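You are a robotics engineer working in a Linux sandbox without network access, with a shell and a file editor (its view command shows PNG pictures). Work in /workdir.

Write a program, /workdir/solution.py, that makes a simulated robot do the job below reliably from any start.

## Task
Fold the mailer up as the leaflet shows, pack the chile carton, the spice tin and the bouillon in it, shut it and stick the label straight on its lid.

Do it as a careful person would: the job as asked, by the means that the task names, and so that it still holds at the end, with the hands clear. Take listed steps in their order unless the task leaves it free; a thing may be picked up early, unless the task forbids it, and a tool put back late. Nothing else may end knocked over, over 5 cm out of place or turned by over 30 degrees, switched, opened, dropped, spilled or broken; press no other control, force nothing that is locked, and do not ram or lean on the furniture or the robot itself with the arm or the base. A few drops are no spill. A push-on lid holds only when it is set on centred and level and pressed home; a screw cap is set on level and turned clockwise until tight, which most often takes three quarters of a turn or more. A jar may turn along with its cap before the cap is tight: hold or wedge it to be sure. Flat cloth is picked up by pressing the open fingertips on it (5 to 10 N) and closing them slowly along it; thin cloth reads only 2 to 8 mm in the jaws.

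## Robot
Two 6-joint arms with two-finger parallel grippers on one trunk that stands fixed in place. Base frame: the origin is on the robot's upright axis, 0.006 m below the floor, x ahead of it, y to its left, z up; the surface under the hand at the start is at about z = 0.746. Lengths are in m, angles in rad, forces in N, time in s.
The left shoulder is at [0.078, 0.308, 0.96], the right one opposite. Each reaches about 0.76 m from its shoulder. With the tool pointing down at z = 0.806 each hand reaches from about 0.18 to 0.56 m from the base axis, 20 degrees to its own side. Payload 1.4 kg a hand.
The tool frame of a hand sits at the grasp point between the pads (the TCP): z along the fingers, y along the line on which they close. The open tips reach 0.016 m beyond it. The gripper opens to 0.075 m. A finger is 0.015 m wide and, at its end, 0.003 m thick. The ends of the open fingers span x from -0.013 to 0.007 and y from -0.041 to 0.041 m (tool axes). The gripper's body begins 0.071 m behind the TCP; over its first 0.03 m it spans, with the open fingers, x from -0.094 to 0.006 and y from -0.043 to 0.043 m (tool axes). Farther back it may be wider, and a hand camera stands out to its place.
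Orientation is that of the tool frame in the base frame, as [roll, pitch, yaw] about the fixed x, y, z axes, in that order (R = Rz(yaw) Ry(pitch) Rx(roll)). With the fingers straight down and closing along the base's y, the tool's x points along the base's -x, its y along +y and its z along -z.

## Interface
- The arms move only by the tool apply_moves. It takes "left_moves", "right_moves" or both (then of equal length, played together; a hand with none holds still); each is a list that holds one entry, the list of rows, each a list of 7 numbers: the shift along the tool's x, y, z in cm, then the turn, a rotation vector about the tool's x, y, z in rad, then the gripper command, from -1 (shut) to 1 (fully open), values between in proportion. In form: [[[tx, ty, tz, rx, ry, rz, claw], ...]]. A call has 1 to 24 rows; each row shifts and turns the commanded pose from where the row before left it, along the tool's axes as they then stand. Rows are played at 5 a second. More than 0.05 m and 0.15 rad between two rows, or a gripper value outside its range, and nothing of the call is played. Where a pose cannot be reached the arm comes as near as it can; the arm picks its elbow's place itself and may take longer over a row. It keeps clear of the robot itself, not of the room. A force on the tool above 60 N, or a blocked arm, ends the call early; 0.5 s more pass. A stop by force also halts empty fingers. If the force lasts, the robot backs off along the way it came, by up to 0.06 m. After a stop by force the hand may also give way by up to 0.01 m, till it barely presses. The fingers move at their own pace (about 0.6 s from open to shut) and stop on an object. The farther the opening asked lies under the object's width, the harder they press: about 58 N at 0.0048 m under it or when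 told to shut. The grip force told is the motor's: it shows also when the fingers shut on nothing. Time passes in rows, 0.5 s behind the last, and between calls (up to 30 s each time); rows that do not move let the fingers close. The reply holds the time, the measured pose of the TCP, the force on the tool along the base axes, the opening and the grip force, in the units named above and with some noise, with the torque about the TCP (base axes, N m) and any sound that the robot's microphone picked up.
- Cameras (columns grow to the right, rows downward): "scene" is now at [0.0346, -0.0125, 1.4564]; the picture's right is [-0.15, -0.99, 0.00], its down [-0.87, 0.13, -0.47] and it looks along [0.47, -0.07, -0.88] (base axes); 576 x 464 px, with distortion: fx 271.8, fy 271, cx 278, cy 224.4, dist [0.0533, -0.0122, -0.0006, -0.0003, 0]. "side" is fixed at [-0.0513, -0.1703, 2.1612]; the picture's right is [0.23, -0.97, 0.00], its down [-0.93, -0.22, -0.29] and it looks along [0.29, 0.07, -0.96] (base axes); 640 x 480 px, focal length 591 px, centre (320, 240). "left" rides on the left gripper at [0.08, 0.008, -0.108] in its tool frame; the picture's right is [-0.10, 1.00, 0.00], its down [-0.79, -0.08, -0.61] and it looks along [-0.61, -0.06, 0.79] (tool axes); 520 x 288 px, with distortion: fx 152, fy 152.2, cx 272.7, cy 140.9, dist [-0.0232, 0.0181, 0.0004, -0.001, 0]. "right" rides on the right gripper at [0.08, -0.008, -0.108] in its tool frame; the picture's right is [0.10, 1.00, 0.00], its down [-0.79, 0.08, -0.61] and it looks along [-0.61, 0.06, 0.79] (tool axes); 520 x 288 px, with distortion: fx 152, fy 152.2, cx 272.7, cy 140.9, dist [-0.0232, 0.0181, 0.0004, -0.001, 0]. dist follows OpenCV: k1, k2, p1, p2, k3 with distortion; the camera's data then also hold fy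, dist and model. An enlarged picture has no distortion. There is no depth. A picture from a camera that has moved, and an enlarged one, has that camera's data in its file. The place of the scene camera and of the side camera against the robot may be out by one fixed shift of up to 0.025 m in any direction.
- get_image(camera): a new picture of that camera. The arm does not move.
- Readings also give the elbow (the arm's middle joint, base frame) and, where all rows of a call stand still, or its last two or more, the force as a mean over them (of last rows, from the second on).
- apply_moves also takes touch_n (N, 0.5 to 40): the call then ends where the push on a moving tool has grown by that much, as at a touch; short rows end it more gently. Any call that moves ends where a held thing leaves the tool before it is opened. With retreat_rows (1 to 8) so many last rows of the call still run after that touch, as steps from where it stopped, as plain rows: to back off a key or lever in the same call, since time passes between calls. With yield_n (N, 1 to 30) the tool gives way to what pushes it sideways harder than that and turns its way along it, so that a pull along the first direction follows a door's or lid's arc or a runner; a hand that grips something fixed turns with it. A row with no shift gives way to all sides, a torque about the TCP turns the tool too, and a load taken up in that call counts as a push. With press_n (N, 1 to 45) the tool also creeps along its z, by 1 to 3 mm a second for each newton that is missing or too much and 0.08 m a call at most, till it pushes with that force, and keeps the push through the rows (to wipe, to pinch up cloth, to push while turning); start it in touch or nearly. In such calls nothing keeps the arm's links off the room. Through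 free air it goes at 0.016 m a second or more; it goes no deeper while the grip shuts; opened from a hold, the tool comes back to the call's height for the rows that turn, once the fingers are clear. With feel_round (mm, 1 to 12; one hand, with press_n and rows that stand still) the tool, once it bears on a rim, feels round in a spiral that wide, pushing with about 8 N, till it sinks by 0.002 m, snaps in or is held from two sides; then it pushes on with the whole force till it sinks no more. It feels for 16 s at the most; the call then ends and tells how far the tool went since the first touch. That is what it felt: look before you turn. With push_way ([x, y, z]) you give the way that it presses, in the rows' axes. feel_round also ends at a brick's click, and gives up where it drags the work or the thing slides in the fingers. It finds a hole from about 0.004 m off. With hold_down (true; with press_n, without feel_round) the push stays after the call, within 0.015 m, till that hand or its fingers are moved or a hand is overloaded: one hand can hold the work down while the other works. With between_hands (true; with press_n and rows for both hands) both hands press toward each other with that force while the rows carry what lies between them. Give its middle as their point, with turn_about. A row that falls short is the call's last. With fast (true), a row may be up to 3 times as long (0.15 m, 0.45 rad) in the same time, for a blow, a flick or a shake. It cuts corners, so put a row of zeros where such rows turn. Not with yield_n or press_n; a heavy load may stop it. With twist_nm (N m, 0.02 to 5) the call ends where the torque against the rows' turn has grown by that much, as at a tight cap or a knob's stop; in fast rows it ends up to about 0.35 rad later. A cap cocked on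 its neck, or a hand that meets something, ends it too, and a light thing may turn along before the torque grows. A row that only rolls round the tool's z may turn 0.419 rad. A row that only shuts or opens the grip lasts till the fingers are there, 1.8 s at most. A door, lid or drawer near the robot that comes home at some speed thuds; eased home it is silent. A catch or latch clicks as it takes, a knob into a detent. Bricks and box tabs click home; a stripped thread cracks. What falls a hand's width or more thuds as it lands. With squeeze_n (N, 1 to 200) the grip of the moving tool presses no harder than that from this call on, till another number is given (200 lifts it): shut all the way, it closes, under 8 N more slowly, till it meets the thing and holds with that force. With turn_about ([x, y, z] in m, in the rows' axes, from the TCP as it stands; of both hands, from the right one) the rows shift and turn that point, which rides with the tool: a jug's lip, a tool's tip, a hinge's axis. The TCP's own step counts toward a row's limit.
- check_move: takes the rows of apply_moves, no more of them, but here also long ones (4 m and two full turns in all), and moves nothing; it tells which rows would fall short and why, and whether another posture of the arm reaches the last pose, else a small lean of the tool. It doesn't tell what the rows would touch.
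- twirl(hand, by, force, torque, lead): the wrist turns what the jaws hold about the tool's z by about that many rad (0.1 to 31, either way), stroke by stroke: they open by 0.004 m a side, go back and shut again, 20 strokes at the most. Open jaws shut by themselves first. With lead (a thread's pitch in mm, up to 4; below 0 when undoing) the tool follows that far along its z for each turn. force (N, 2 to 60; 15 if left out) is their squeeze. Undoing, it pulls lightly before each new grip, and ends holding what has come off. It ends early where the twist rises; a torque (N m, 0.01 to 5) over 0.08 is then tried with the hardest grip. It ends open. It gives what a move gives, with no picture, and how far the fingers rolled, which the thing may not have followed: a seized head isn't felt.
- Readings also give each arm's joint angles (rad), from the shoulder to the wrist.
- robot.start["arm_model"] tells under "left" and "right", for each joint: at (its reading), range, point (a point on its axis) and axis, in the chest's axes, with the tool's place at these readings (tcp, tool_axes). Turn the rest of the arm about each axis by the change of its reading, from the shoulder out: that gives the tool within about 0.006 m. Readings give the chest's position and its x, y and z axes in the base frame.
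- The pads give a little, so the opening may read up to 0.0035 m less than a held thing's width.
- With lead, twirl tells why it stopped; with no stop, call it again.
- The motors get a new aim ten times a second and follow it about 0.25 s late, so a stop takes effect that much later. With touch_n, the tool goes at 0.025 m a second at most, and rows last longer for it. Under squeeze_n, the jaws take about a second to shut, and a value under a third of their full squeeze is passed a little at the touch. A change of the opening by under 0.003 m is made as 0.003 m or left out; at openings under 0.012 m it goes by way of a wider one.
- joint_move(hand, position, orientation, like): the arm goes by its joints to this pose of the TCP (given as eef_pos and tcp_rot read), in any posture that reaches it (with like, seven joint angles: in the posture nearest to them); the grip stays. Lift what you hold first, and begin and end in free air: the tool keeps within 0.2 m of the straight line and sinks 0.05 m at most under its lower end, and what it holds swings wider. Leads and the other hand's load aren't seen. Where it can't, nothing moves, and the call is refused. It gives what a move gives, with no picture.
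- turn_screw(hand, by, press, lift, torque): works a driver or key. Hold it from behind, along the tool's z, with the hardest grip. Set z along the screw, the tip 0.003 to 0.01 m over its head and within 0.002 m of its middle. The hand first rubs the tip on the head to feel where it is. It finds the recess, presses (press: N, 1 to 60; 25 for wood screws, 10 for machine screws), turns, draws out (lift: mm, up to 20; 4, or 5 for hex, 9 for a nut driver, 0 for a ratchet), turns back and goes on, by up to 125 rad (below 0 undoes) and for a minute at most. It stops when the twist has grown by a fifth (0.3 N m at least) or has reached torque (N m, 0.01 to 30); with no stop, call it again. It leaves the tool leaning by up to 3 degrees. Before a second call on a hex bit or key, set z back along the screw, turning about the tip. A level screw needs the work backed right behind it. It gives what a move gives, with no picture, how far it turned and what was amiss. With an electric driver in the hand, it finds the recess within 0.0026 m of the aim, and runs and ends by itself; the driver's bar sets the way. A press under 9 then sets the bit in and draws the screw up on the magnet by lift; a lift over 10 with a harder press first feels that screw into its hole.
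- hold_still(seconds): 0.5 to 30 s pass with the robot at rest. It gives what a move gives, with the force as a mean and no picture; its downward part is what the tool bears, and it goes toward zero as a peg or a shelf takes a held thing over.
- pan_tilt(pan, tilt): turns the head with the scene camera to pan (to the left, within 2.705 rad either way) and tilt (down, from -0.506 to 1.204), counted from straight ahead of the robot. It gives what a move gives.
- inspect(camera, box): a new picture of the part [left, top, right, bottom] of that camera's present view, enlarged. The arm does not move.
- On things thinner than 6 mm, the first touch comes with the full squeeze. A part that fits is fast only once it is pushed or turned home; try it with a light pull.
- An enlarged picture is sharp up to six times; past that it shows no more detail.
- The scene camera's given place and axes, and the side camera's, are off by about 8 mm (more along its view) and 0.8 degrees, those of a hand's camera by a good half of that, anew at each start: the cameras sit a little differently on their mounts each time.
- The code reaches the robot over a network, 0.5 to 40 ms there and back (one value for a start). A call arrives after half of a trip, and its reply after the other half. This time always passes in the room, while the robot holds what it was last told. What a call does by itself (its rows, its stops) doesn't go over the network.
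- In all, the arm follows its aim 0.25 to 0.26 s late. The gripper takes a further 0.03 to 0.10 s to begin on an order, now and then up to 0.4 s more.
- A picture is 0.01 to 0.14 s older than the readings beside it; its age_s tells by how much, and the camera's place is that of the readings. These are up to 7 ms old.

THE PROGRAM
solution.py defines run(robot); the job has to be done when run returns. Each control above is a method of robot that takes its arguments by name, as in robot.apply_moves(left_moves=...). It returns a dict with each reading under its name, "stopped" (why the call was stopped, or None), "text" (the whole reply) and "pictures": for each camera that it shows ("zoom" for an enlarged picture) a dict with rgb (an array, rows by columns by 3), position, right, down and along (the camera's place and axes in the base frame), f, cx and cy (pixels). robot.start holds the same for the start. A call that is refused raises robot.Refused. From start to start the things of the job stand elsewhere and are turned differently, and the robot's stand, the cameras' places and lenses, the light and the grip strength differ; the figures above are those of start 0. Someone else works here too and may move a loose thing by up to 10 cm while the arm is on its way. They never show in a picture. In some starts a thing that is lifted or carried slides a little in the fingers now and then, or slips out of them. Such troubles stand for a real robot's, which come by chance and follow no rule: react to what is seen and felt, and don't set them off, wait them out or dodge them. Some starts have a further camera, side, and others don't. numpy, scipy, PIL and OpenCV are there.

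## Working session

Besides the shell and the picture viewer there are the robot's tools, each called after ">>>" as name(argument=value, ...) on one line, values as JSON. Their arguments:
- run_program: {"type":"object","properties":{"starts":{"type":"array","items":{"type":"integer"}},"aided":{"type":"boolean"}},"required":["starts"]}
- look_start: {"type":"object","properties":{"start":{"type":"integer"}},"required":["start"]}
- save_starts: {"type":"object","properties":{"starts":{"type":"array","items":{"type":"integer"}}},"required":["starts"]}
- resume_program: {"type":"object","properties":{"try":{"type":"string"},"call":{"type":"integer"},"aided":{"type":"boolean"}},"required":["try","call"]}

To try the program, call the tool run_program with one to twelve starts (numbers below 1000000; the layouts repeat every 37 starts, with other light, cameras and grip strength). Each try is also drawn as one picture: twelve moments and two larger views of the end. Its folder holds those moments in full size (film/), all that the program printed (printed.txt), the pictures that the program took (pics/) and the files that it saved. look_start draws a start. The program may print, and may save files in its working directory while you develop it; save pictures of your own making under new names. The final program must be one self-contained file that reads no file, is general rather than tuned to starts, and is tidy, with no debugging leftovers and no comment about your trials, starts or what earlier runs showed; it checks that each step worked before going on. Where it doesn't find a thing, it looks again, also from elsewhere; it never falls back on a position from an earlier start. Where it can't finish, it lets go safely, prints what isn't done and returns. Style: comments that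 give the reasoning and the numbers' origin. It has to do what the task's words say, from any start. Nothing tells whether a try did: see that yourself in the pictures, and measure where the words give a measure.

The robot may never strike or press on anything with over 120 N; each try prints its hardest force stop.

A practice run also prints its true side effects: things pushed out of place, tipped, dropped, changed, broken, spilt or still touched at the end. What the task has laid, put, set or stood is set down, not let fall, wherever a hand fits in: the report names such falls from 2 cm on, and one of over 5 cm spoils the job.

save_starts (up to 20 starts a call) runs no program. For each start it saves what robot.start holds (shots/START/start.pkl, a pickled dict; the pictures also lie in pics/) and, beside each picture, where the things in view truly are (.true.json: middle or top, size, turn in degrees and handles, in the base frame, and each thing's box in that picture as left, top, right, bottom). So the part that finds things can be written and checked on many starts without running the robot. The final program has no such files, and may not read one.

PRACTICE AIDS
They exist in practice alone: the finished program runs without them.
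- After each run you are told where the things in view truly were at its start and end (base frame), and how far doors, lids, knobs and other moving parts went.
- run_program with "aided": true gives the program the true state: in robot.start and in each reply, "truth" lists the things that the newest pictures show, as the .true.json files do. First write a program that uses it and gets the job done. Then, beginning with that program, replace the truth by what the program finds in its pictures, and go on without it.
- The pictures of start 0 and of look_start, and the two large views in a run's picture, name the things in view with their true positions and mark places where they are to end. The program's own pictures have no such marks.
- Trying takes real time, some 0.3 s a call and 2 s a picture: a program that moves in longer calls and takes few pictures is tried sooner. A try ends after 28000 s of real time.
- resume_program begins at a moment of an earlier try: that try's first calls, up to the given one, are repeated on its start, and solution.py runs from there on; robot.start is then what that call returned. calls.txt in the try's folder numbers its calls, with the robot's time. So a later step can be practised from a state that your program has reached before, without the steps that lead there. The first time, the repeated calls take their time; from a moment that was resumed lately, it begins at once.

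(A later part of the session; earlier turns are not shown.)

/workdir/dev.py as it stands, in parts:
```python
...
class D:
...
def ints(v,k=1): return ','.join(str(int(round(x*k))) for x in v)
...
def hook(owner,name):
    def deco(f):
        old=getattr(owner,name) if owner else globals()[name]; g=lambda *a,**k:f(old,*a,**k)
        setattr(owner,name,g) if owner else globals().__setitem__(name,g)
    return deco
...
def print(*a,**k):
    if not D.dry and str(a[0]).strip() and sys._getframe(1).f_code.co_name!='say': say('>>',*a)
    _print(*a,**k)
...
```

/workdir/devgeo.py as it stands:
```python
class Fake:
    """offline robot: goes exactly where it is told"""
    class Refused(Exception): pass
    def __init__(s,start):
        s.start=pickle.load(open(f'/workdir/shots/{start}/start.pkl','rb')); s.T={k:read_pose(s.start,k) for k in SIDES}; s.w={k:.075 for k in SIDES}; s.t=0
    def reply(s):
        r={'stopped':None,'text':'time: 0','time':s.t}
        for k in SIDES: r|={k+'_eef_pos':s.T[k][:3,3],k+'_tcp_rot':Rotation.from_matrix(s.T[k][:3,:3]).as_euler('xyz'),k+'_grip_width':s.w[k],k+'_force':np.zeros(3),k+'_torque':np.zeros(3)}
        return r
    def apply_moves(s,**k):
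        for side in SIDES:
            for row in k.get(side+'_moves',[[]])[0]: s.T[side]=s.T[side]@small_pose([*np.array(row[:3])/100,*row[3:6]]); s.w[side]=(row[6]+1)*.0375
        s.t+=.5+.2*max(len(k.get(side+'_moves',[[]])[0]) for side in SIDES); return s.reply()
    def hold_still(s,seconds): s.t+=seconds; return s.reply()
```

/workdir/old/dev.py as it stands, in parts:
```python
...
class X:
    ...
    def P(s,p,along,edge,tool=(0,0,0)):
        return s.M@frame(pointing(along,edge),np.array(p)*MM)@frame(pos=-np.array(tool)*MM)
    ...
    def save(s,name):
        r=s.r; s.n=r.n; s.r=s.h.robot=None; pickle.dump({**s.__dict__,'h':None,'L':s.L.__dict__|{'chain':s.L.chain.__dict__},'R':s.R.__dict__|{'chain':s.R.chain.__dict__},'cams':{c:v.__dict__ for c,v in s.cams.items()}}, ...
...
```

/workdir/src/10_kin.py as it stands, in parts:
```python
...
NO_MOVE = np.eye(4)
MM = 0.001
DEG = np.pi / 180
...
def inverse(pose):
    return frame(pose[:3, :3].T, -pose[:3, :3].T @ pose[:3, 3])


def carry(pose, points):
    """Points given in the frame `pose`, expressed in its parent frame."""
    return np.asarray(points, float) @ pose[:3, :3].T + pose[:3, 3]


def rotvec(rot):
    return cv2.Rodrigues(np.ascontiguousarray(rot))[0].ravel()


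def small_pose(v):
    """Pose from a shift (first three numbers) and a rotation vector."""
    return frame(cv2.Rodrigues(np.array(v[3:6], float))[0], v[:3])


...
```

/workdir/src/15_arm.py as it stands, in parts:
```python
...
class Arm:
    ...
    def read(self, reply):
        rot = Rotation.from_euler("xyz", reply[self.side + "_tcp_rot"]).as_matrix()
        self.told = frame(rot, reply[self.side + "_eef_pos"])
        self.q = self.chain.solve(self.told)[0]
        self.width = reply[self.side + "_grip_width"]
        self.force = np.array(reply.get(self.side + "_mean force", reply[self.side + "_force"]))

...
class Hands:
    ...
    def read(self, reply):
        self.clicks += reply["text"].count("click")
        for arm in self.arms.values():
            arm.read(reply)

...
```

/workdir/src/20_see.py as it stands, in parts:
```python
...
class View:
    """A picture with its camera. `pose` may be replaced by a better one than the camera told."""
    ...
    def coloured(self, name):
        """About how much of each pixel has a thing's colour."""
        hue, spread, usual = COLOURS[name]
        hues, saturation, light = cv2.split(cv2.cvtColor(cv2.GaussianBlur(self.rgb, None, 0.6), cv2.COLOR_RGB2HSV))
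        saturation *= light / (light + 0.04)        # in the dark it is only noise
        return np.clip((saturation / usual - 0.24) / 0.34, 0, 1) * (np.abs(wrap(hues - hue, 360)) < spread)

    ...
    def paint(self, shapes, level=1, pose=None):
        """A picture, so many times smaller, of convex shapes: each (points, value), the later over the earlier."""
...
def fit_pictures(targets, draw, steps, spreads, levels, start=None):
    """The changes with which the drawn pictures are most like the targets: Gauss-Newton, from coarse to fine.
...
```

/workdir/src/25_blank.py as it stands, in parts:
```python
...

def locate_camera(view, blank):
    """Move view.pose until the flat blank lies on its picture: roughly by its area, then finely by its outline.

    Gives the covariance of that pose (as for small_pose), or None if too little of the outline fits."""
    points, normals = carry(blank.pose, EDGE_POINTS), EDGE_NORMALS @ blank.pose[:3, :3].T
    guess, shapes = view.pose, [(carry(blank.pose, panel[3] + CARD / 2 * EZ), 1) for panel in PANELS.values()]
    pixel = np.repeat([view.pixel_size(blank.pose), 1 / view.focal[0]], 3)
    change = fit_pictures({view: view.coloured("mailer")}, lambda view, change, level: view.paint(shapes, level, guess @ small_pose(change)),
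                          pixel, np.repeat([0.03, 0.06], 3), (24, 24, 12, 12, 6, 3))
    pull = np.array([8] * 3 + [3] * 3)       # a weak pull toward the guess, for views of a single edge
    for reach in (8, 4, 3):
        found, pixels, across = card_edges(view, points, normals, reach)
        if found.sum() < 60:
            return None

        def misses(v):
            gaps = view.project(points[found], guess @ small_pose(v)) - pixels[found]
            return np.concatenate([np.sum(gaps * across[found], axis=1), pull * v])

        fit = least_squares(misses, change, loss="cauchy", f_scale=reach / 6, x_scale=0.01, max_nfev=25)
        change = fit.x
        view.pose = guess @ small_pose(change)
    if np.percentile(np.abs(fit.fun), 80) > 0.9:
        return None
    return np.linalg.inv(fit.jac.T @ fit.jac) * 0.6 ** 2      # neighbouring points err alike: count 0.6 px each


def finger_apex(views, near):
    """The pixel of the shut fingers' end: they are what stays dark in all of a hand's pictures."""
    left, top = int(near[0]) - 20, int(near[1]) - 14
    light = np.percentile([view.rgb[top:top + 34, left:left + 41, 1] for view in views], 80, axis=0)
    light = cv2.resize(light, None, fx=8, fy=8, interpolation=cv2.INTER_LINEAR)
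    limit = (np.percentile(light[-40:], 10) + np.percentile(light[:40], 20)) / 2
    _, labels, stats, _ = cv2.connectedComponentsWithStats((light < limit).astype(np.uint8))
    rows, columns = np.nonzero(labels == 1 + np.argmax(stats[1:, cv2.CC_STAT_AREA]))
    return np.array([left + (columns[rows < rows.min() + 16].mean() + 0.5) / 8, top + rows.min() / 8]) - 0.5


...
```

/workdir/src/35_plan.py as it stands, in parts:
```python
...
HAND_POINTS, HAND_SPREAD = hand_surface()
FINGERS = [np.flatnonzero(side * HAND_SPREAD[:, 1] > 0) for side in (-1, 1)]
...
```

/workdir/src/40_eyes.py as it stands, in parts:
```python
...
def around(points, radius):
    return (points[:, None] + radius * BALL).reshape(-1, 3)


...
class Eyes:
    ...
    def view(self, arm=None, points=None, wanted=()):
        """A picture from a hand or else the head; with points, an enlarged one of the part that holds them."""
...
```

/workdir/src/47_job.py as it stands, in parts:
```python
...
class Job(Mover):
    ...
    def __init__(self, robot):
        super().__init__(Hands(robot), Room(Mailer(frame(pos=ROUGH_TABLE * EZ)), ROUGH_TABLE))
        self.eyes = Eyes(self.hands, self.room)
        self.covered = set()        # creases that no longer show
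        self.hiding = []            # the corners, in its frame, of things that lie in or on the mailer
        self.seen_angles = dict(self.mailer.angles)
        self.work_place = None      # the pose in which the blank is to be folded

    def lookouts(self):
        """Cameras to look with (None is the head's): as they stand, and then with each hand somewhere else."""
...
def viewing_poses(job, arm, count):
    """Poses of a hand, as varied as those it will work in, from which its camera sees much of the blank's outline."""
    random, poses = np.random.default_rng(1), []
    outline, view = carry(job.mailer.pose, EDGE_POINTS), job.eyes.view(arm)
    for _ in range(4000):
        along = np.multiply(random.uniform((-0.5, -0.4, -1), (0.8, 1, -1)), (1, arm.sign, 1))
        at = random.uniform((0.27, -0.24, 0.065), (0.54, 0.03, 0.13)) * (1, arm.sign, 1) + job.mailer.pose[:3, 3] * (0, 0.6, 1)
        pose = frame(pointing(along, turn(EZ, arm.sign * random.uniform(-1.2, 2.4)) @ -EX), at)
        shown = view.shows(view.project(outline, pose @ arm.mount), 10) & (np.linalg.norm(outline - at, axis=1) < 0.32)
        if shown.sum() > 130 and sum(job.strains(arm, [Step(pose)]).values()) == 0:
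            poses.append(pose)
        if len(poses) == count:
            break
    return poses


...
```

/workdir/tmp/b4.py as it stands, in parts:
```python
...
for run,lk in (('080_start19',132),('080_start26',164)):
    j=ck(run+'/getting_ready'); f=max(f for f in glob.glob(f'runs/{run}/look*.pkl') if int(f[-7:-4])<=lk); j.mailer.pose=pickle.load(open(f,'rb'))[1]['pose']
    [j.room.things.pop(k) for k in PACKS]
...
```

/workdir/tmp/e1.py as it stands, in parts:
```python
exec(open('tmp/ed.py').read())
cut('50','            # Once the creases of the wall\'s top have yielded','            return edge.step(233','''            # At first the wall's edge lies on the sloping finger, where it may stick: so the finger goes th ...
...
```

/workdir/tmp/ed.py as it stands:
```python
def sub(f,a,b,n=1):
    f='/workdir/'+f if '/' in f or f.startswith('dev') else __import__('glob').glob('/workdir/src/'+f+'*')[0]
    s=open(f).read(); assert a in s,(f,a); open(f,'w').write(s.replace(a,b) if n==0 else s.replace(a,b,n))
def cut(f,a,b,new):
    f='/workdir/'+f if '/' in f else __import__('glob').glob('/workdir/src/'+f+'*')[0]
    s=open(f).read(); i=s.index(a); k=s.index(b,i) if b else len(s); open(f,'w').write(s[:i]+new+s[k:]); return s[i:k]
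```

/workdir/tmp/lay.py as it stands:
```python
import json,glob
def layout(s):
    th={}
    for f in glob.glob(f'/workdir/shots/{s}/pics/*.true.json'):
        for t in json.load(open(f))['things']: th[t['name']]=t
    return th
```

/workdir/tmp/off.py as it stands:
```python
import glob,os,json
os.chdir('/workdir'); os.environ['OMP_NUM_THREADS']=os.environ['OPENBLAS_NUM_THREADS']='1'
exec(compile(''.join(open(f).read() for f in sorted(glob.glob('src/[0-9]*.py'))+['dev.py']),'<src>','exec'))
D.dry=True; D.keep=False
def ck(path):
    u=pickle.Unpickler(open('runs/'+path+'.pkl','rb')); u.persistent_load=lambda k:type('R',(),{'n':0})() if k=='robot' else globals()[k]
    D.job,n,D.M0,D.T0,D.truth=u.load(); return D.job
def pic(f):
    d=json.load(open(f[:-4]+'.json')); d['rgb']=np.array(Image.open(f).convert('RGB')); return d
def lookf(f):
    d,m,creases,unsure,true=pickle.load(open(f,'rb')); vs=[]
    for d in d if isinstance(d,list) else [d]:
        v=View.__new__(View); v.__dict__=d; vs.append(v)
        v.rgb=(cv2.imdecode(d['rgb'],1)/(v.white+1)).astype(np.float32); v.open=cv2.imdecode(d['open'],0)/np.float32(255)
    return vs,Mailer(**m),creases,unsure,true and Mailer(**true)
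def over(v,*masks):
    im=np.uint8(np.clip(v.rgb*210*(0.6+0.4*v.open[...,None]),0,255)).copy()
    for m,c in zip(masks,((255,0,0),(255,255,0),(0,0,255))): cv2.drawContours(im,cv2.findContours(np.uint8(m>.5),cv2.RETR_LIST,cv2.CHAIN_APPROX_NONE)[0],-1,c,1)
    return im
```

```bash
cd /workdir && sed -n 75,142p src/20_see.py; cat > tmp/c21.py <<'EOF'
exec(open('tmp/off.py').read())
ims=[]
for n in ('057','074','084'):
    v=View(pic(f'runs/083_start20/pics/{n}_right.png')); print(v.white)
    h,s,l=cv2.split(cv2.cvtColor(cv2.GaussianBlur(v.rgb,None,.6),cv2.COLOR_RGB2HSV)); c=v.coloured('mailer')
    print(np.histogram(h[c>.5],range(150,225,5))[0])
    ims.append(np.vstack([np.uint8(np.clip(v.rgb*220,0,255)),np.uint8(255*np.dstack([c]*3))]))
Image.fromarray(np.hstack(ims)).resize((1170,432)).save('tmp/m.png')
EOF
python3 tmp/c21.py
```

```text
def filled(image, width):
    """A mask with its gaps (print, mostly) closed."""
    return cv2.morphologyEx(image, cv2.MORPH_CLOSE, cv2.getStructuringElement(cv2.MORPH_ELLIPSE, (width, width)))


def comparing(targets, draw, level):
    """A function that tells how the pictures draw(view, changes, level) differ from the views' target pictures."""
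    shrunk = [(view, view.shrunk(view.open, level), view.shrunk(target * view.open, level)) for view, target in targets.items()]
    return lambda changes: np.concatenate([soft(wanted - weight * draw(view, changes, level)).ravel() for view, weight, wanted in shrunk])


def fit_pictures(targets, draw, steps, spreads, levels, start=None):
    """The changes with which the drawn pictures are most like the targets: Gauss-Newton, from coarse to fine.

    `steps` are changes that move an edge by about a pixel, `spreads` how large the changes are expected to be."""
    start = np.zeros(len(steps)) if start is None else start
    changes, firmness = start.copy(), 1 / np.square(spreads)
    for level in levels:
        miss, nudges = comparing(targets, draw, level), np.diag(steps) * level
        slopes = np.array([(miss(changes - nudge) - miss(changes + nudge)) / np.float32(2 * nudge.sum()) for nudge in nudges])
        normal = slopes @ slopes.T + np.diag(firmness)
        for _ in range(3):
            change = np.linalg.solve(normal + np.diag(0.3 / nudges.sum(0) ** 2), slopes @ miss(changes) - firmness * (changes - start))
            changes += np.clip(change, -2 * nudges.sum(0), 2 * nudges.sum(0))
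    return changes


def likeness(view, target, drawn, level):
    """How much a drawn shape and the target have in common where the view is open, 0 to 1."""
    wanted, drawn = view.shrunk(target * view.open, level), drawn * view.shrunk(view.open, level)
    return np.minimum(wanted, drawn).sum() / (np.maximum(wanted, drawn).sum() + 1)


def on_table(x, y, yaw, z=0):
    return frame(turn(EZ, yaw), (x, y, z))


def place_of(pose):
    return np.array([*pose[:2, 3], np.arctan2(pose[1, 0], pose[0, 0])])


def best_place(view, marks, z, middle, spans, steps):
    """Try a thing at a grid of places (x, y, turn) on the table, then ever finer around the best few.

    A mark is (points on the thing, a picture that is 1 where such points may lie). Gives the score, 0 to 1, and the pose."""
    def best_at(xs, ys, yaw):
        shifts = np.stack(np.meshgrid(xs, ys, z, indexing="ij"), -1).reshape(-1, 1, 3)
        shares = [view.sample(view.project(shifts + points @ turn(EZ, yaw).T), image).mean(1) for points, image in marks]
        scores = np.prod(shares, axis=0)
        return scores.max(), (*shifts[scores.argmax(), 0, :2], yaw)

    def best_for_each_turn(middle, spans, steps):
        xs, ys, yaws = (at + np.arange(-span, span + step / 2, step) for at, span, step in zip(middle, spans, steps))
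        return [best_at(xs, ys, yaw) for yaw in yaws]

    places, steps = best_for_each_turn(middle, spans, steps), np.array(steps)
    for keep in (12, 2):
        places = [max(best_for_each_turn(place, steps, steps / 3)) for _, place in sorted(places)[-keep:]]
        steps = steps / 3
    score, place = max(places)
    return score, on_table(*place, z)


def grid_mm(xs, ys, zs=(0,)):
    return np.array([(x, y, z) for x in xs for y in ys for z in zs]) * MM


[206. 192. 167.]
[   0    0    2   14   45   87   67 5834 8937   18    0    1    6    1]
[203. 192. 167.]
[   0    0    0    1    3   14  143 6169 8101   29   21   51  248 1019]
[215. 206. 180.]
[    0     2     0     0    10    33   193 12662 13886    25     1     1    38  1703]
```

View /workdir/tmp/m.png

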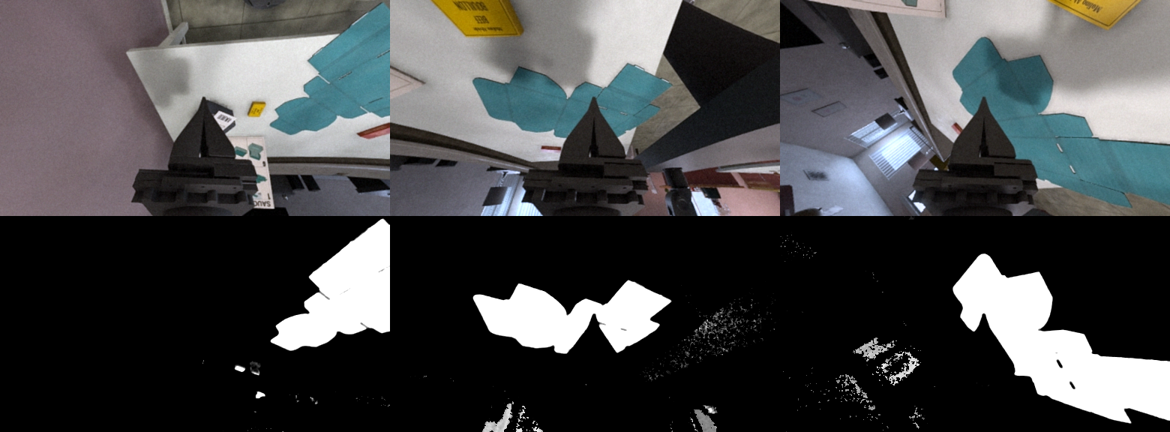

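```bash
cd /workdir && sed -n '/^class Eyes/,$p' src/40_eyes.py
```

```text
class Eyes:
    """Takes pictures, with the cameras' errors taken out and with what is in the way marked."""

    def __init__(self, hands, room):
        self.hands, self.room = hands, room
        self.fix = NO_MOVE      # takes the scene camera's told pose to its true one
        self.whole = {}         # each camera's first whole picture

    def camera_pose(self, arm):
        return arm.pose @ arm.mount @ small_pose(arm.errors[MOUNT_ERROR]) if arm else self.fix @ self.whole["scene"].told

    def view(self, arm=None, points=None, wanted=()):
        """A picture from a hand or else the head; with points, an enlarged one of the part that holds them."""
        camera = arm.side if arm else "scene"
        whole = self.whole.get(camera)
        if points is None:
            picture = self.hands.robot.get_image(camera=camera)["pictures"][camera]
        else:
            pixels = whole.project(points, self.camera_pose(arm))
            box = np.clip([pixels.min(0), pixels.max(0)], [(0, 0), (20, 20)], [whole.size - 20, whole.size])
            picture = self.hands.robot.inspect(camera=camera, box=box.astype(int).ravel().tolist())["pictures"]["zoom"]
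        view = View(picture, whole and whole.white)
        self.whole.setdefault(camera, view)
        if arm and not whole:
            arm.mount = inverse(arm.told @ TIP) @ view.told
        view.pose = self.camera_pose(arm)
        return self.hide(view, wanted, arm)

    def hide(self, view, wanted, own=None):
        """Mark what the robot covers, and all things but the wanted ones."""
        shapes = [thing.corners(5 * MM + self.room.slack / 3) for name, thing in self.room.things.items() if name not in wanted]
        if own is None:
            shapes += [grid_mm((0, 168), (y, y + 150), (920,)) for y in range(-450, 450, 150)]
            shapes += [carry(inverse(flap.back), PANELS[flap.name][3]) for flap in raised_flaps(self.room.mailer) if wanted]
        for arm in self.hands.arms.values():
            points = carry(arm.pose, HAND_POINTS + arm.width * HAND_SPREAD)
            parts = [(points[finger], 2 * MM if arm is own else 5 * MM) for finger in FINGERS]
            if arm is not own:
                balls, (_, joints, axes) = arm_balls(arm, arm.q + arm.offsets), arm.chain.links(arm.q + arm.offsets)
                crook = joints[2] + 0.07 * unit(np.cross(joints[3] - joints[2], axes[2]))       # the forearm is L-shaped
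                parts += [(points[FINGERS[1][-1] + 1:], 8 * MM), (balls[9:14], BALL_RADII[9:14, None, None] + 0.012),
                          (np.array([crook, joints[3]]), 0.04), (np.array([crook, *joints[1:3]]), 0.045)]
            shapes += [around(middles, size + (arm is not own) * self.room.slack / 3) for middles, size in parts]
        view.open = 1 - view.paint([(shape, 1) for shape in shapes])
        return view
```

```bash
cd /workdir && cat > tmp/c20.py <<'EOF'
import sys
exec(open('tmp/off.py').read())
j=ck('083_start0/getting_ready')
src=open('src/25_blank.py').read(); src=src[src.index('def locate_camera'):src.index('def finger_apex')]
old=src[src.index('    change = fit_pictures'):src.index('    pull =')]
V={'old':old,
'rot':'''    T,draw={view: view.coloured("mailer")}, lambda view, change, level: view.paint(shapes, level, guess @ small_pose(change))
    change = fit_pictures(T,draw,pixel, np.repeat([0.002, 0.1], 3), (24, 24, 12))
    change = fit_pictures(T,draw,pixel, np.repeat([0.02, 0.06], 3), (12, 6, 6, 3),change)
''',
'tight':old.replace('[0.03, 0.06]','[0.006, 0.1]'),
'step':old.replace('pixel, np.repeat([0.03, 0.06], 3)','pixel*[.4,.4,.4,1,1,1], np.repeat([0.01, 0.1], 3)')}
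for run in sys.argv[1:]:
    vs,m,*_=lookf(sorted(glob.glob(f'runs/{run}/look*.pkl'))[0]); n0=int(sorted(glob.glob(f'runs/{run}/look*.pkl'))[0][-7:-4]); out=[]
    for k,code in V.items():
        exec(src.replace(old,code))
        for arm in (j.left,j.right):
            corr=NO_MOVE; ok=0
            for f in [f for f in sorted(glob.glob(f'runs/{run}/pics/*_{arm.side}.png')) if int(f.split('/')[-1][:3])>n0][1:19]:
                v=View(pic(f)); P=carry(v.told@inverse(arm.mount),HAND_POINTS); v.open=1-v.paint([(around(P[x],2*MM),1) for x in FINGERS])
                v.pose=v.told@corr
                if locate_camera(v,m) is not None: corr=inverse(v.told)@v.pose; ok+=1
            out.append(f'{k}:{ok}' if arm is j.left else ok)
    print(run,*out)
EOF
python3 tmp/c20.py 083_start20 $(grep -l "calibrated on 2" runs/08[0-3]_*/log.txt | cut -d/ -f2) > tmp/a.txt & python3 tmp/c20.py $(grep -l "calibrated on 31" runs/08[0-3]_*/log.txt | cut -d/ -f2 | head -4); wait; cat tmp/a.txt
```

```text
080_start19 old:15 18 rot:15 18 tight:15 18 step:15 18
082_start19 old:15 18 rot:15 18 tight:15 18 step:15 18
082_start21 old:18 17 rot:18 17 tight:18 17 step:18 17
082_start35 old:17 14 rot:17 14 tight:17 14 step:17 14
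083_start20 old:18 3 rot:18 3 tight:18 3 step:18 3
080_start21 old:18 17 rot:18 17 tight:18 17 step:18 17
083_start3 old:16 12 rot:16 12 tight:16 12 step:16 12
083_start8 old:18 10 rot:18 10 tight:18 10 step:18 10
```

```bash
cd /workdir && cat > tmp/c22.py <<'EOF'
exec(open('tmp/off.py').read())
j=ck('083_start0/getting_ready'); arm=j.right
vs,m,*_=lookf('runs/083_start20/look089.pkl')
@hook(None,'card_edges')
def _(old,*a): r=old(*a); D.ce.append(int(r[0].sum())); return r
@hook(None,'fit_pictures')
def _(old,*a,**k): D.fit=old(*a,**k); return D.fit
ims=[]
for f in sorted(glob.glob('runs/083_start20/pics/*_right.png'))[3:21]:
    v=View(pic(f)); P=carry(v.told@inverse(arm.mount),HAND_POINTS); v.open=1-v.paint([(around(P[x],2*MM),1) for x in FINGERS]); D.ce=[]
    s=locate_camera(v,m); c=inverse(v.told)@v.pose
    print(f[-13:],s is not None,D.ce,ints(D.fit[:3],1000),ints(D.fit[3:]/DEG),'|',ints(c[:3,3],1000),ints(rotvec(c[:3,:3])/DEG))
EOF
python3 tmp/c22.py
```

```text
060_right.png True [72, 196, 197] 0,-2,0 -5,1,1 | -1,-6,3 -6,1,1
062_right.png True [72, 191, 195] 5,-16,-1 -7,2,1 | -2,-11,6 -5,3,2
065_right.png False [55] 9,0,-4 -2,2,6 | 0,0,0 0,0,0
067_right.png False [19] 5,0,1 -6,-1,1 | 0,0,0 0,0,0
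070_right.png True [91, 250, 256] 5,-7,1 -5,0,-3 | 4,-8,2 -5,0,-3
072_right.png True [110, 170, 302] 4,-6,1 -5,-2,-3 | 4,-7,2 -5,-2,-3
074_right.png True [105, 259, 258] 6,-8,-2 -3,-5,-3 | 7,-8,-1 -3,-5,-3
077_right.png True [69, 92, 179] -12,1,-3 -2,-2,-3 | 4,-3,-2 -3,-4,-3
079_right.png True [94, 219, 258] -1,-5,-3 -2,-4,-3 | -1,-5,-2 -2,-5,-3
081_right.png True [137, 255, 254] -1,4,-14 0,-4,-5 | 0,5,-14 1,-3,-5
084_right.png True [103, 205, 203] 7,-5,-15 -1,-7,-2 | 5,0,-14 0,-6,-2
086_right.png False [59] -12,-56,-9 -11,-2,4 | 0,0,0 0,0,0
089_right.png True [73, 172, 194] -1,9,-10 0,-6,-3 | 1,9,-7 1,-6,-3
091_right.png False [81, 121, 145] 1,4,-5 -4,-3,-3 | 23,-22,14 -6,-5,0
094_right.png True [177, 221, 221] 14,-16,3 -6,-3,5 | 18,-6,3 -4,-4,4
096_right.png True [144, 254, 255] 3,-12,6 -6,-3,-1 | 3,-13,7 -6,-3,-2
098_right.png True [95, 245, 244] -3,-8,9 -5,-2,-3 | -4,-7,10 -5,-2,-3
102_right.png False [32] 13,2,-13 0,3,5 | 0,0,0 0,0,0
```

```bash
cd /workdir && python3 - <<'EOF'
exec(open('tmp/ed.py').read())
sub('25','''    for reach in (8, 4, 3):
''','''    view.pose = guess @ small_pose(change)
    for reach in (8, 4, 3):
''')
sub('47','random, poses = np.random.default_rng(1), []','random, poses = job.random, []')
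sub('47','''        self.work_place = None      # the pose in which the blank is to be folded
''','''        self.work_place = None      # the pose in which the blank is to be folded
        self.random = np.random.default_rng(1)
''')
EOF
sed -i "s/^'tight'.*/}/; /^'step'/d" tmp/c20.py
python3 tmp/c20.py 083_start20 083_start3 083_start8 > tmp/a.txt & python3 tmp/c20.py 082_start19 082_start35 082_start21; wait; cat tmp/a.txt; cat src/65_label.py
```

```text
082_start19 old:18 18 rot:18 18
082_start35 old:18 18 rot:18 18
082_start21 old:18 18 rot:18 18
083_start20 old:18 18 rot:18 18
083_start3 old:18 18 rot:17 17
083_start8 old:18 18 rot:18 18
# ----------------------------------------------------------------- the label

LABEL_PLACE = (20, 1)       # its middle on the lid (mm), from the leaflet's view from above
LID_TOP = 65


def lid_frame(mailer):
    """The mailer's frame as the shut lid has it: the back wall may lean a little."""
    return mailer.pose @ mailer.folded()["lid"] @ inverse(mailer.folded({"back wall": 90, "lid": 90})["lid"])


def label_transfer(job, arm, camera):
    """Take the label by its overhang, peel it off, set its far edge on the lid, and swing the rest down about that.
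    The hand comes from the label's front, or slanting from a side; `camera` tells on which side its camera is."""
    label = job.room.things["label feeder"].pose @ LABEL_ON_FEEDER

    def make(slant, bend, low):
        def taking(share, opening, under=0, back=0):
            """Near the robot the hand cannot come level: then the lower finger bends the overhang up to meet the other.
            That finger may be some mm `under` the label's edge, and drawn `back`."""
            run, rise = polar(36, share * bend)
            edge = frame(turn(EX, -bend * DEG), np.array([0, -14 - run, rise]) * MM)
            return Step(label @ edge @ frame(pos=(0, -back * MM, opening / 2 - under * MM)) @ grip, None, opening, 3)

        def laying(pitch, chord, up=0):
            run, rise = polar(86, chord)
            tip = np.array([LABEL_PLACE[0], LABEL_PLACE[1] + 54 - run, LID_TOP + rise + up]) * MM
            return Step(lid @ frame(turn(EX, -pitch * DEG), tip) @ frame(pos=-0.013 * EY) @ grip, rows=4)

        lid = lid_frame(job.mailer)
        grip = frame(turn(EZ, slant * DEG) @ pointing(EY, camera * EX), np.array([slant / 6, 13 - abs(slant) / 18, 0]) * MM)
        opened = laying(low, 7).pose @ inverse(grip) @ frame(pos=0.008 * EZ) @ grip
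        under = np.interp(bend, (50, 75), (9, 6))
        return [taking(0, 0.056, under, 28), taking(0, 0.056, under, bend / 12), taking(0.5, 0.045), taking(0.9, 0.025), taking(1, 0),
                Step(shifted(taking(1, 0).pose, 0.11 * EZ), rows=12),
                laying(62, 70, 25), laying(62, 70), laying((62 + low) / 2, 50), laying(low, 28), laying(low, 7),
                Step(opened, opening=0.018, rows=3), Step(shifted(opened, job.mailer.way((0, -0.045, 0.01))), rows=5)]

    return Manoeuvre(arm, make, {"label feeder": 0, "lid": 10}, slant=(0, *sorted((-25 * camera, 80 * camera))), bend=(20, 10, 75), low=(32, 28, 62))


def label_pin(job, arm):
    """Hold the laid label down, or it would come off with the finger that its glue has touched."""
    def make(x, out, back, spin):
        above, on = (Mailer(lid_frame(job.mailer)).hand((LABEL_PLACE[0] + arm.sign * x, LABEL_PLACE[1] + 36, LID_TOP + z),
                                                        leaning(arm, out, back, spin)) for z in (25, 1))
        return [Step(above, opening=0), Step(on, rows=4), Step(on, -9 * EZ, rows=3)]

    return Manoeuvre(arm, make, {"lid": 30}, x=(10, 0, 25), out=(40, 10, 65), back=(0, -20, 20), spin=(40, -60, 130))


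def label_dabbing(job, arm):
    """Press the label on all along with both fingertips."""
    def make(back):
        steps = []
        for y in np.linspace(43, -43, 7):
            above, on = (Mailer(lid_frame(job.mailer)).hand((LABEL_PLACE[0], LABEL_PLACE[1] + y, LID_TOP + z), leaning(arm, 0, back)) for z in (9, 0))
            steps += [Step(above, rows=2), Step(on, rows=2), *Step(on, -10 * EZ, rows=3).held(0.8), Step(above, NO_PUSH, rows=3)]
        return [Step(shifted(steps[0].pose, 0.03 * EZ), opening=0.036), *steps]

    return Manoeuvre(arm, make, {"lid": 30}, back=(3, 0, 20))


def turn_box(job, pose):
    """Turn the shut box to a pose, between fingers at two opposite corners."""
    mailer, paths = job.mailer, {}
    for arm in (job.left, job.right):
        end = -arm.sign * np.sign(place_of(inverse(mailer.pose) @ pose)[2])
        above, near, on = job.steps_for(stop_finger(job, arm, end, arm.sign * 65))
        job.reach(arm, above)
        turned = [blend(mailer.pose, pose, share) @ inverse(mailer.pose) for share in np.linspace(0, 1, 6)]
        paths[arm] = [near, *(Step(change @ on.pose, rows=3) for change in turned), Step(turned[-1] @ near.pose, rows=3)]
    job.look_if_still()
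    job.move_both(paths)
    mailer.pose = pose


def plan_transfer(job):
    """The easiest transfer. If the wrist cannot roll far enough between feeder and lid, the box is first turned to suit."""
    things, feeder, pose, plans = job.room.things, job.room.things["label feeder"], job.mailer.pose, []
    things["label feeder"] = Block(feeder.pose, FEEDER_SIZE)        # for this plan the label is no obstacle
    for angle in (0, 18, -18, 32):
        if all(plan[0] > 5 + abs(angle) / 6 for plan in plans):
            job.mailer.pose = pose @ on_table(0, 0, angle * DEG)
            strain, transfer = job.easiest(label_transfer(job, arm, camera) for arm in (job.right, job.left) for camera in (1, -1))
            plans.append((strain + abs(angle) / 6, angle, job.mailer.pose, transfer))
    things["label feeder"], job.mailer.pose = feeder, pose
    _, angle, pose, transfer = min(plans, key=lambda plan: plan[0])
    if angle:
        turn_box(job, pose)
        job.withdraw(job.left, job.right)
        job.look()
    return transfer


def take_label(job):
    job.find("label feeder")
    job.park(job.left, job.right)
    transfer = plan_transfer(job)
    arm, steps = transfer.arm, transfer.steps()
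    job.travel(arm, steps[0].pose, steps[0].opening, rest=2)
    job.hands.settle(arm)
    if job.has_moved("label feeder", arm):
        raise Trouble("the feeder has moved")
    job.move(arm, steps[1:2])
    job.move(arm, steps[2:4])
    job.move(arm, steps[4:5], rest=5, squeeze_n=20)
    job.move(arm, steps[5:6])
    return transfer


def lay_label(job, transfer):
    arm, other = transfer.arm, job.other(transfer.arm)
    job.reach(arm, transfer.steps()[6])
    if job.recheck("label feeder"):
        print("The label has stayed on the feeder.")
        return
    job.look()
    steps = transfer.steps()
    job.move(arm, steps[6:7])
    job.hands.settle(arm)
    job.move(arm, steps[7:11])
    above, *pinning = job.steps_for(label_pin(job, other), steps[10:])
    job.reach(other, above)
    job.steadying = other
    job.move(other, pinning)
    job.move(arm, steps[11:12])
    job.move(arm, steps[12:])
    job.park(arm)


def label_offset(job):
    """How far (m, m, rad) the label on the lid is from its place; None if there is none."""
    place = lid_frame(job.mailer) @ frame(pos=np.array([*LABEL_PLACE, LID_TOP]) * MM)
    lid = carry(lid_frame(job.mailer), grid_mm((-88, 88), (-60, 63), (LID_TOP,)))
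    view = job.eyes.view(points=around(lid, 0.02))
    view.open *= view.paint([(lid, 1)])
    match, label = fit_shape(view, 1 - view.coloured("mailer"), place, LABEL_CORNERS)
    return place_of(inverse(place) @ label) if match > 0.7 else None


def labelling(job):
    def attempt():
        nonlocal transfer
        transfer = transfer or take_label(job)      # after trouble on the way, the label is still in the hand
        lay_label(job, transfer)
        transfer = None

    transfer = None
    job.hiding.append(grid_mm((-60, 75), (-58, 58), (LID_TOP,)))
    insist(job, "lay the label on the lid", lambda: label_offset(job) is not None, attempt, tries=5)
    dabbing = job.easiest(label_dabbing(job, arm) for arm in (job.left, job.right))[1]
    insist(job, "press the label on", lambda: dabbing.performed, lambda: job.perform(dabbing), ["lid"])
    keep_shut(job)
    offset = label_offset(job)
    if offset is None or np.linalg.norm(offset[:2]) > 0.015 or abs(offset[2]) > 8 * DEG:
        raise Trouble("the label does not sit straight in its place")
```

```bash
cd /workdir; cat tmp/dry.py; cat > tmp/f1.py <<'EOF'
exec(open('tmp/hdr.py').read())
for n in range(37):
    L=layout(n); c=L['label']['centre']; print(n,ints(c[:2],1000),round(L['label']['yaw']),end=' | ')
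EOF
python3 tmp/f1.py; echo; time ./dry "[26,33]" "[boxed,making_room,packed,shut,labelling]"
```

```text
exec(open('/workdir/tmp/hdr.py').read()); exec(open('tmp/draw.py').read())
OUT=[]
def say(*a,**k):
    t=' '.join(' '.join(map(str,a)).split())
    if not t.startswith('plan'): OUT.append(t.replace('travel strain','T'))
print_=print
def print(*a): OUT.append(' '.join(map(str,a)))
def rep(s,m,beside):
    W=s.strains(m.arm,m.steps(),m.touch,beside)
    if sum(W.values())>int(os.environ.get('S',13)): say(getattr(m.make,'func',m.make).__qualname__.split('.')[0],m.arm.side[0],*[f'{SHORT.get(k,k)}:{v:.0f}' for k,v in W.items() if v>3])
@hook(Mover,'steps_for')
def _(old,s,m,beside=None): st=old(s,m,beside); rep(s,m,beside); return st
@hook(Mover,'easiest')
def _(old,s,ms):
    c,m=old(s,ms)
    if 'pack_pick' not in getattr(m.make,'func',m.make).__qualname__: rep(s,m,None)
    if 'label_tr' in getattr(m.make,'func',m.make).__qualname__: say('L',m.arm.side[0],ints(m.settings.values()))
    return c,m
@hook(Mover,'grip')
def _(old,s,arm,force):
    old(s,arm,force); near=[k for k in PACKS if k in s.room.things and s.room.things[k].distance(arm.goal[:3,3])<.005]
    if near: arm.width=PACKS[near[0]][1]
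@hook(None,'set_aside')
def _(old,j,n,k): old(j,n,k); say('aside',n[0],ints(j.room.things[n].pose[:2,3],100))
@hook(Mover,'perform')
def _(old,s,m):
    old(s,m)
    if 'shove' in getattr(m.make,'func',m.make).__qualname__: st=m.steps(); b=s.room.things[next(iter(m.touch))]; b.pose=shifted(b.pose,(st[2].pose-st[1].pose)[:3,3]*.7); say('SHOVE')
@hook(None,'slide_blank')
def _(old,j,g): old(j,g); say('slide',ints(g[j.left][0].at[:2]),'>',ints(place_of(j.mailer.pose)*(100,100,1/DEG)))
@hook(None,"insist")
def _(old,j,what,done,act,creases=(),tries=3):
    for _ in range(tries):
        if done(): return
        act(); j.withdraw(j.left,j.right)
    if not done(): raise Trouble(what)
@hook(None,'turn_box')
def _(old,j,p): old(j,p); say('TURN',ints(place_of(p)[2:]/DEG))
@hook(None,'lay_label')
def _(old,j,t): old(j,t); j.labelled=np.zeros(3)
def label_offset(j): return getattr(j,'labelled',None)
def boxed(j):
    j.mailer.angles|=BOX; j.work_place=j.mailer.pose=choose_work_place(j,work_area(j.mailer)); say('at',ints(place_of(j.mailer.pose)*(100,100,1/DEG)))
def packed(j):
    boxed(j); [j.room.things.pop(k) for k in PACKS]
def shut(j):
    packed(j); j.mailer.angles|={'lid':91,'tuck flap':90,'left lid wing':90,'right lid wing':90}
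ims=[]
for n in eval(sys.argv[1]):
    t=time.time(); j=fake(None,n=n); OUT.clear(); D.seen.clear(); T=j.mailer.pose
    try:
        for f in eval(sys.argv[2]): f(j)
    except Trouble as e: OUT.append('FAIL '+str(e)+' @'+'/'.join(f.name for f in traceback.extract_tb(e.__traceback__) if f.name[0] not in '_<')[-70:])
    print_(n,'; '.join(dict.fromkeys(OUT)),f'{time.time()-t:.0f}s',flush=True); ims.append(draw(j,[(T,(255,0,0))],str(n),150))
if len(sys.argv)>3: sheet(ims,6)
0 462,-351 -117 | 1 541,-413 -105 | 2 351,-324 -75 | 3 369,-452 -81 | 4 435,-486 -89 | 5 455,-379 -76 | 6 518,-376 -121 | 7 453,-480 -96 | 8 494,-244 -65 | 9 469,-352 -92 | 10 385,-408 -105 | 11 738,-384 -74 | 12 510,-272 -93 | 13 412,-495 -74 | 14 276,-510 -77 | 15 455,-409 -74 | 16 573,-254 -108 | 17 365,-308 -115 | 18 553,-284 -57 | 19 449,-305 -80 | 20 516,-300 -114 | 21 367,-599 -93 | 22 464,-331 -73 | 23 440,-399 -66 | 24 483,-470 -101 | 25 545,-155 -40 | 26 242,-361 -98 | 27 497,-350 -113 | 28 425,-355 -48 | 29 497,-288 -67 | 30 430,-412 -102 | 31 389,-405 -94 | 32 335,-434 -117 | 33 448,-101 -102 | 34 424,-329 -126 | 35 338,-520 -81 | 36 478,-368 -69 | 
Traceback (most recent call last):
  File "/workdir/tmp/dry.py", line 52, in <module>
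    for f in eval(sys.argv[2]): f(j)
                                ~^^^
  File "/workdir/tmp/dry.py", line 47, in shut
    packed(j); j.mailer.angles|={'lid':91,'tuck flap':90,'left lid wing':90,'right lid wing':90}
    ~~~~~~^^^
  File "/workdir/tmp/dry.py", line 45, in packed
    boxed(j); [j.room.things.pop(k) for k in PACKS]
               ~~~~~~~~~~~~~~~~~^^^
KeyError: 'chile carton'
Traceback (most recent call last):
  File "/workdir/tmp/dry.py", line 52, in <module>
    for f in eval(sys.argv[2]): f(j)
                                ~^^^
  File "/workdir/tmp/dry.py", line 47, in shut
    packed(j); j.mailer.angles|={'lid':91,'tuck flap':90,'left lid wing':90,'right lid wing':90}
    ~~~~~~^^^
  File "/workdir/tmp/dry.py", line 45, in packed
    boxed(j); [j.room.things.pop(k) for k in PACKS]
               ~~~~~~~~~~~~~~~~~^^^
KeyError: 'chile carton'
real	0m1.709s
user	0m3.288s
sys	0m0.076s
```

```bash
cd /workdir && cat src/35_plan.py | sed -n 1,180p
```

```text
# ------------------------------------------------------------- keeping clear

def hand_surface():
    """Points (m) all over a shut hand and its camera, and for each the finger it moves with (-1, 1; 0 for none)."""
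    points = []
    for back in (1, 8, 16, 26, 36, 46, 54, 64, 76):        # each finger is a plate with one straight and one slanting edge
        slant, thick = np.interp(back, (0, 54, 64), (-6, -58, -94)), np.interp(back, (0, 16, 66), (2.3, 5.5, 25))
        points += [(x, side * y, -back, side) for x in np.linspace(slant, 6, int((6 - slant) / 13) + 2)
                   for side in (-1, 1) for y in (0, thick)]
    points += [(x, y, -back, 0) for back in (87, 102, 117) for x in np.linspace(-95, 5, 8) for y in np.linspace(-44, 44, 7)
               if back == 87 or abs(y) == 44 or x in (-95, 5)]
    points += [(x, y, -back, 0) for x in (68, 85, 102) for y in (-28, -9, 9, 28) for back in (116, 135, 155)]
    points += [(x, y, -130, 0) for x in (20, 36, 52) for y in (-15, 15)]
    return np.array(points)[:, :3] * MM, np.array(points)[:, 3:] * EY / 2


HAND_POINTS, HAND_SPREAD = hand_surface()
FINGERS = [np.flatnonzero(side * HAND_SPREAD[:, 1] > 0) for side in (-1, 1)]
# Balls cover each arm, for keeping the two apart; they were sized to agree with check_move. These (tool axes) are
# those of the two fingers, the gripper's body, its camera and, the last two, its motors.
HAND_BALLS = np.array([(0, 1, 0), (0, -1, 0), (-25, 1, -40), (-25, -1, -40), (-75, 19, -75), (-75, -19, -75), (-10, 16, -80),
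                       (-10, -16, -80), (86, 0, -125), (36, 0, -120), (-44, 0, -130), (-45, 0, -175)]) * MM
BALL_SPREAD = np.outer([1, -1] * 3 + [0] * 6, EY / 2)
BALL_RADII = np.array([11, 11, 32, 32, 27, 27, 31, 31, 24, 20, 34, 34, 49, 31, 39, 32, 65, 58]) * MM
GRIPPER_BALLS, ARM_BALLS = slice(10), slice(10, None)


def arm_balls(arm, q, opening=0):
    """The middles of the balls round the hand, the wrist's two motors, the forearm and the elbow's motor."""
    tool, (_, _, elbow, pitch, yaw, _), axes = arm.chain.links(q)
    forearm = turn(axes[2], 0.24) @ (elbow - pitch)     # it runs past the elbow, 60 mm off its axis
    return np.vstack([carry(tool, HAND_BALLS + opening * BALL_SPREAD), pitch, yaw + 0.85 * (yaw - carry(tool, arm.chain.wrist)),
                      pitch + np.outer((0.19, 0.48, 0.86), forearm), elbow - 0.03 * axes[2]])


def ball_gaps(balls, others, real):
    """Each ball's gap to the other arm in any of some postures. The robot itself lets the two grippers meet, so between
    those only real postures count. For the rest it refuses under 25 mm: these gaps are counted short, to be safe."""
    gaps = np.linalg.norm(balls[:, None] - others[:, None], axis=-1).min(0, initial=1) - BALL_RADII - BALL_RADII[:, None] - 0.011
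    gaps[GRIPPER_BALLS, GRIPPER_BALLS] += 0.011 if real else 1
    return gaps.min(1)


def sides_of(corners):
    """Outward normals of a convex polygon's sides, and their distances from the origin."""
    corners = corners[:, :2]
    runs = np.roll(corners, -1, axis=0) - corners
    normals = runs[:, ::-1] * (1, -1) / np.linalg.norm(runs, axis=1, keepdims=True)
    normals *= np.sign(np.sum((corners - corners.mean(0)) * normals, axis=1, keepdims=True))
    return normals, np.sum(corners * normals, axis=1)


PANEL_SIDES = {name: sides_of(panel[3]) for name, panel in PANELS.items()}
PANEL_DOTS = {name: np.array([dot for dot in grid_mm(range(-220, 235, 24), range(-120, 317, 24)) if np.all(normals @ dot[:2] < offsets)]).reshape(-1, 3)
              for name, (normals, offsets) in PANEL_SIDES.items()}


CUBE = grid_mm(*[(-1000, 1000)] * 3)


class Block:
    """A box-shaped thing: its pose and half its size."""

    def __init__(self, pose, size):
        self.pose, self.half = pose, np.divide(size, 2)

    def corners(self, wider=0):
        return carry(self.pose, CUBE * (self.half + wider))

    def distance(self, points):
        beyond = np.abs(carry(inverse(self.pose), points)) - self.half
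        return np.linalg.norm(np.maximum(beyond, 0), axis=-1) + np.minimum(beyond.max(-1), 0)


class Flap:
    """A panel of the mailer where it stands."""

    def __init__(self, name, pose):
        self.name, self.back = name, inverse(pose)

    def distance(self, points):
        """The points start with a hand's. Card is thin, so a finger that has points on both sides counts as through."""
        local, (normals, offsets) = carry(self.back, points), PANEL_SIDES[self.name]
        beside, above = (local[:, :2] @ normals.T - offsets).max(1), local[:, 2]
        gaps = np.hypot(np.maximum(beside, 0), above)
        for finger in FINGERS if gaps.min() < 10 * MM else ():
            facing = finger[beside[finger] < 0]
            if len(facing) and above[facing].min() < 0 < above[facing].max():
                through = facing[above[facing] * (above[facing].max() + above[facing].min()) <= 0]
                gaps[through] = -np.minimum(gaps[through], -beside[through])
        return gaps - CARD / 2


def raised_flaps(mailer, folds=None):
    frames = mailer.folded(folds)
    return [Flap(name, mailer.pose @ frames[name]) for name, panel in PANELS.items()
            if mailer.pose[2, 2] < 0.99 or max(panel[3] @ frames[name][2, :3]) + frames[name][2, 3] > 8 * MM]


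# Seen face on and far from the floor, the open lid's parts are known only to about 14 mm.
LID_PARTS = {"lid", "tuck flap", "left lid wing", "right lid wing"}

# The plate that carries the arms juts out over the table. The hands also stay out from under it.
PLATE = Block(frame(pos=(0, 0, 0.82)), (0.32, 1.1, 0.2))


def shortfall(gaps, wanted):
    """By how many mm the nearest gap is under the wanted one; further such gaps add a little, to show the way out."""
    short = np.maximum(wanted - gaps / MM, 0)
    return short.max(initial=0) + 0.03 * short.sum()


class Room:
    """All that the arms have to keep clear of."""

    def __init__(self, mailer, table):
        self.mailer, self.table, self.things = mailer, table, {}
        self.slack = 0.025      # how much farther to keep from things as long as the arms' errors are unknown
        self.caution = 0.0      # and how much farther from the robot itself, once it has refused a move

    def body_strains(self, balls, others, real=True):
        """`others` are the other arm's balls in its real postures and in its commanded ones."""
        kind, apart = "" if real else "pushing ", np.minimum(ball_gaps(balls, others[0], real), ball_gaps(balls, others[1], False))
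        return {kind + "plate": shortfall(PLATE.distance(balls) - BALL_RADII - self.caution, 17),
                kind + "arm": shortfall(apart - self.caution, 22)}

    def strains(self, arm, pose, q, opening, flaps, others, touch={}, load=NO_LOAD):
        """How much (about mm) a hand's pose and its arm's posture lack of the wanted gaps.
        `touch` tells for things and flaps how many mm of the fingers may touch them."""
        balls, radii = arm_balls(arm, q, opening), BALL_RADII[ARM_BALLS]
        hand = np.vstack([HAND_POINTS + opening * HAND_SPREAD, load])
        points = np.vstack([carry(pose, hand), balls[ARM_BALLS]])
        sizes = np.append(np.zeros(len(hand)), radii)
        behind = np.concatenate([-HAND_POINTS[:, 2] / MM, np.zeros(len(load)), np.full(len(radii), 200)])
        out = self.body_strains(balls, others)
        out["table"] = shortfall((points[:, 2] - sizes)[behind > 40] - self.table, 12)
        for name, thing in [*self.things.items(), *((flap.name, flap) for flap in flaps)]:
            slack = self.slack + (name in LID_PARTS and LID_PARTS.isdisjoint(touch)) * 0.014
            gaps, beyond = thing.distance(points) - sizes - slack, behind - touch.get(name, -50)
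            if gaps.min() < 8 * MM:
                out[name] = max(out.get(name, 0), shortfall(gaps[beyond > 0], np.minimum(beyond[beyond > 0] / 7, 8)))
        return out


def reluctance(free, settings):
    """A small cost for settings that are not the preferred ones."""
    return 4 * sum(((settings[name] - preferred) / (most - least)) ** 2 for name, (preferred, least, most) in free.items())


def search(cost, free, start=None):
    """The values of the `free` settings, each (preferred, least, most), that cost least: a pattern search from
    the preferred ones, and from random ones as long as these leave a real strain."""
    preferred, low, high = np.array(list(free.values()), float).reshape(-1, 3).T
    span, random = high - low, np.random.default_rng(0)

    def total(values):
        settings = dict(zip(free, values))
        return cost(settings) + reluctance(free, settings)

    def descend(values):
        least = total(values)
        for share in (0.2, 0.1, 0.05, 0.025):
            moved = least > 0.3
            while moved:
                moved = False
                for change in np.vstack([np.diag(span), -np.diag(span)]) * share:
                    tried = np.clip(values + change, low, high)
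                    if (tried != values).any() and (worth := total(tried)) < least - 0.02:
                        values, least, moved = tried, worth, True
        return least, values

    least, best = descend(preferred if start is None else np.array([start[name] for name in free]))
    for _ in range(2):
        if least > 7:
            worth, values = descend(min(random.uniform(low, high, (40, len(span))), key=total))
            if worth < least:
                least, best = worth, values
    return dict(zip(free, best))
```

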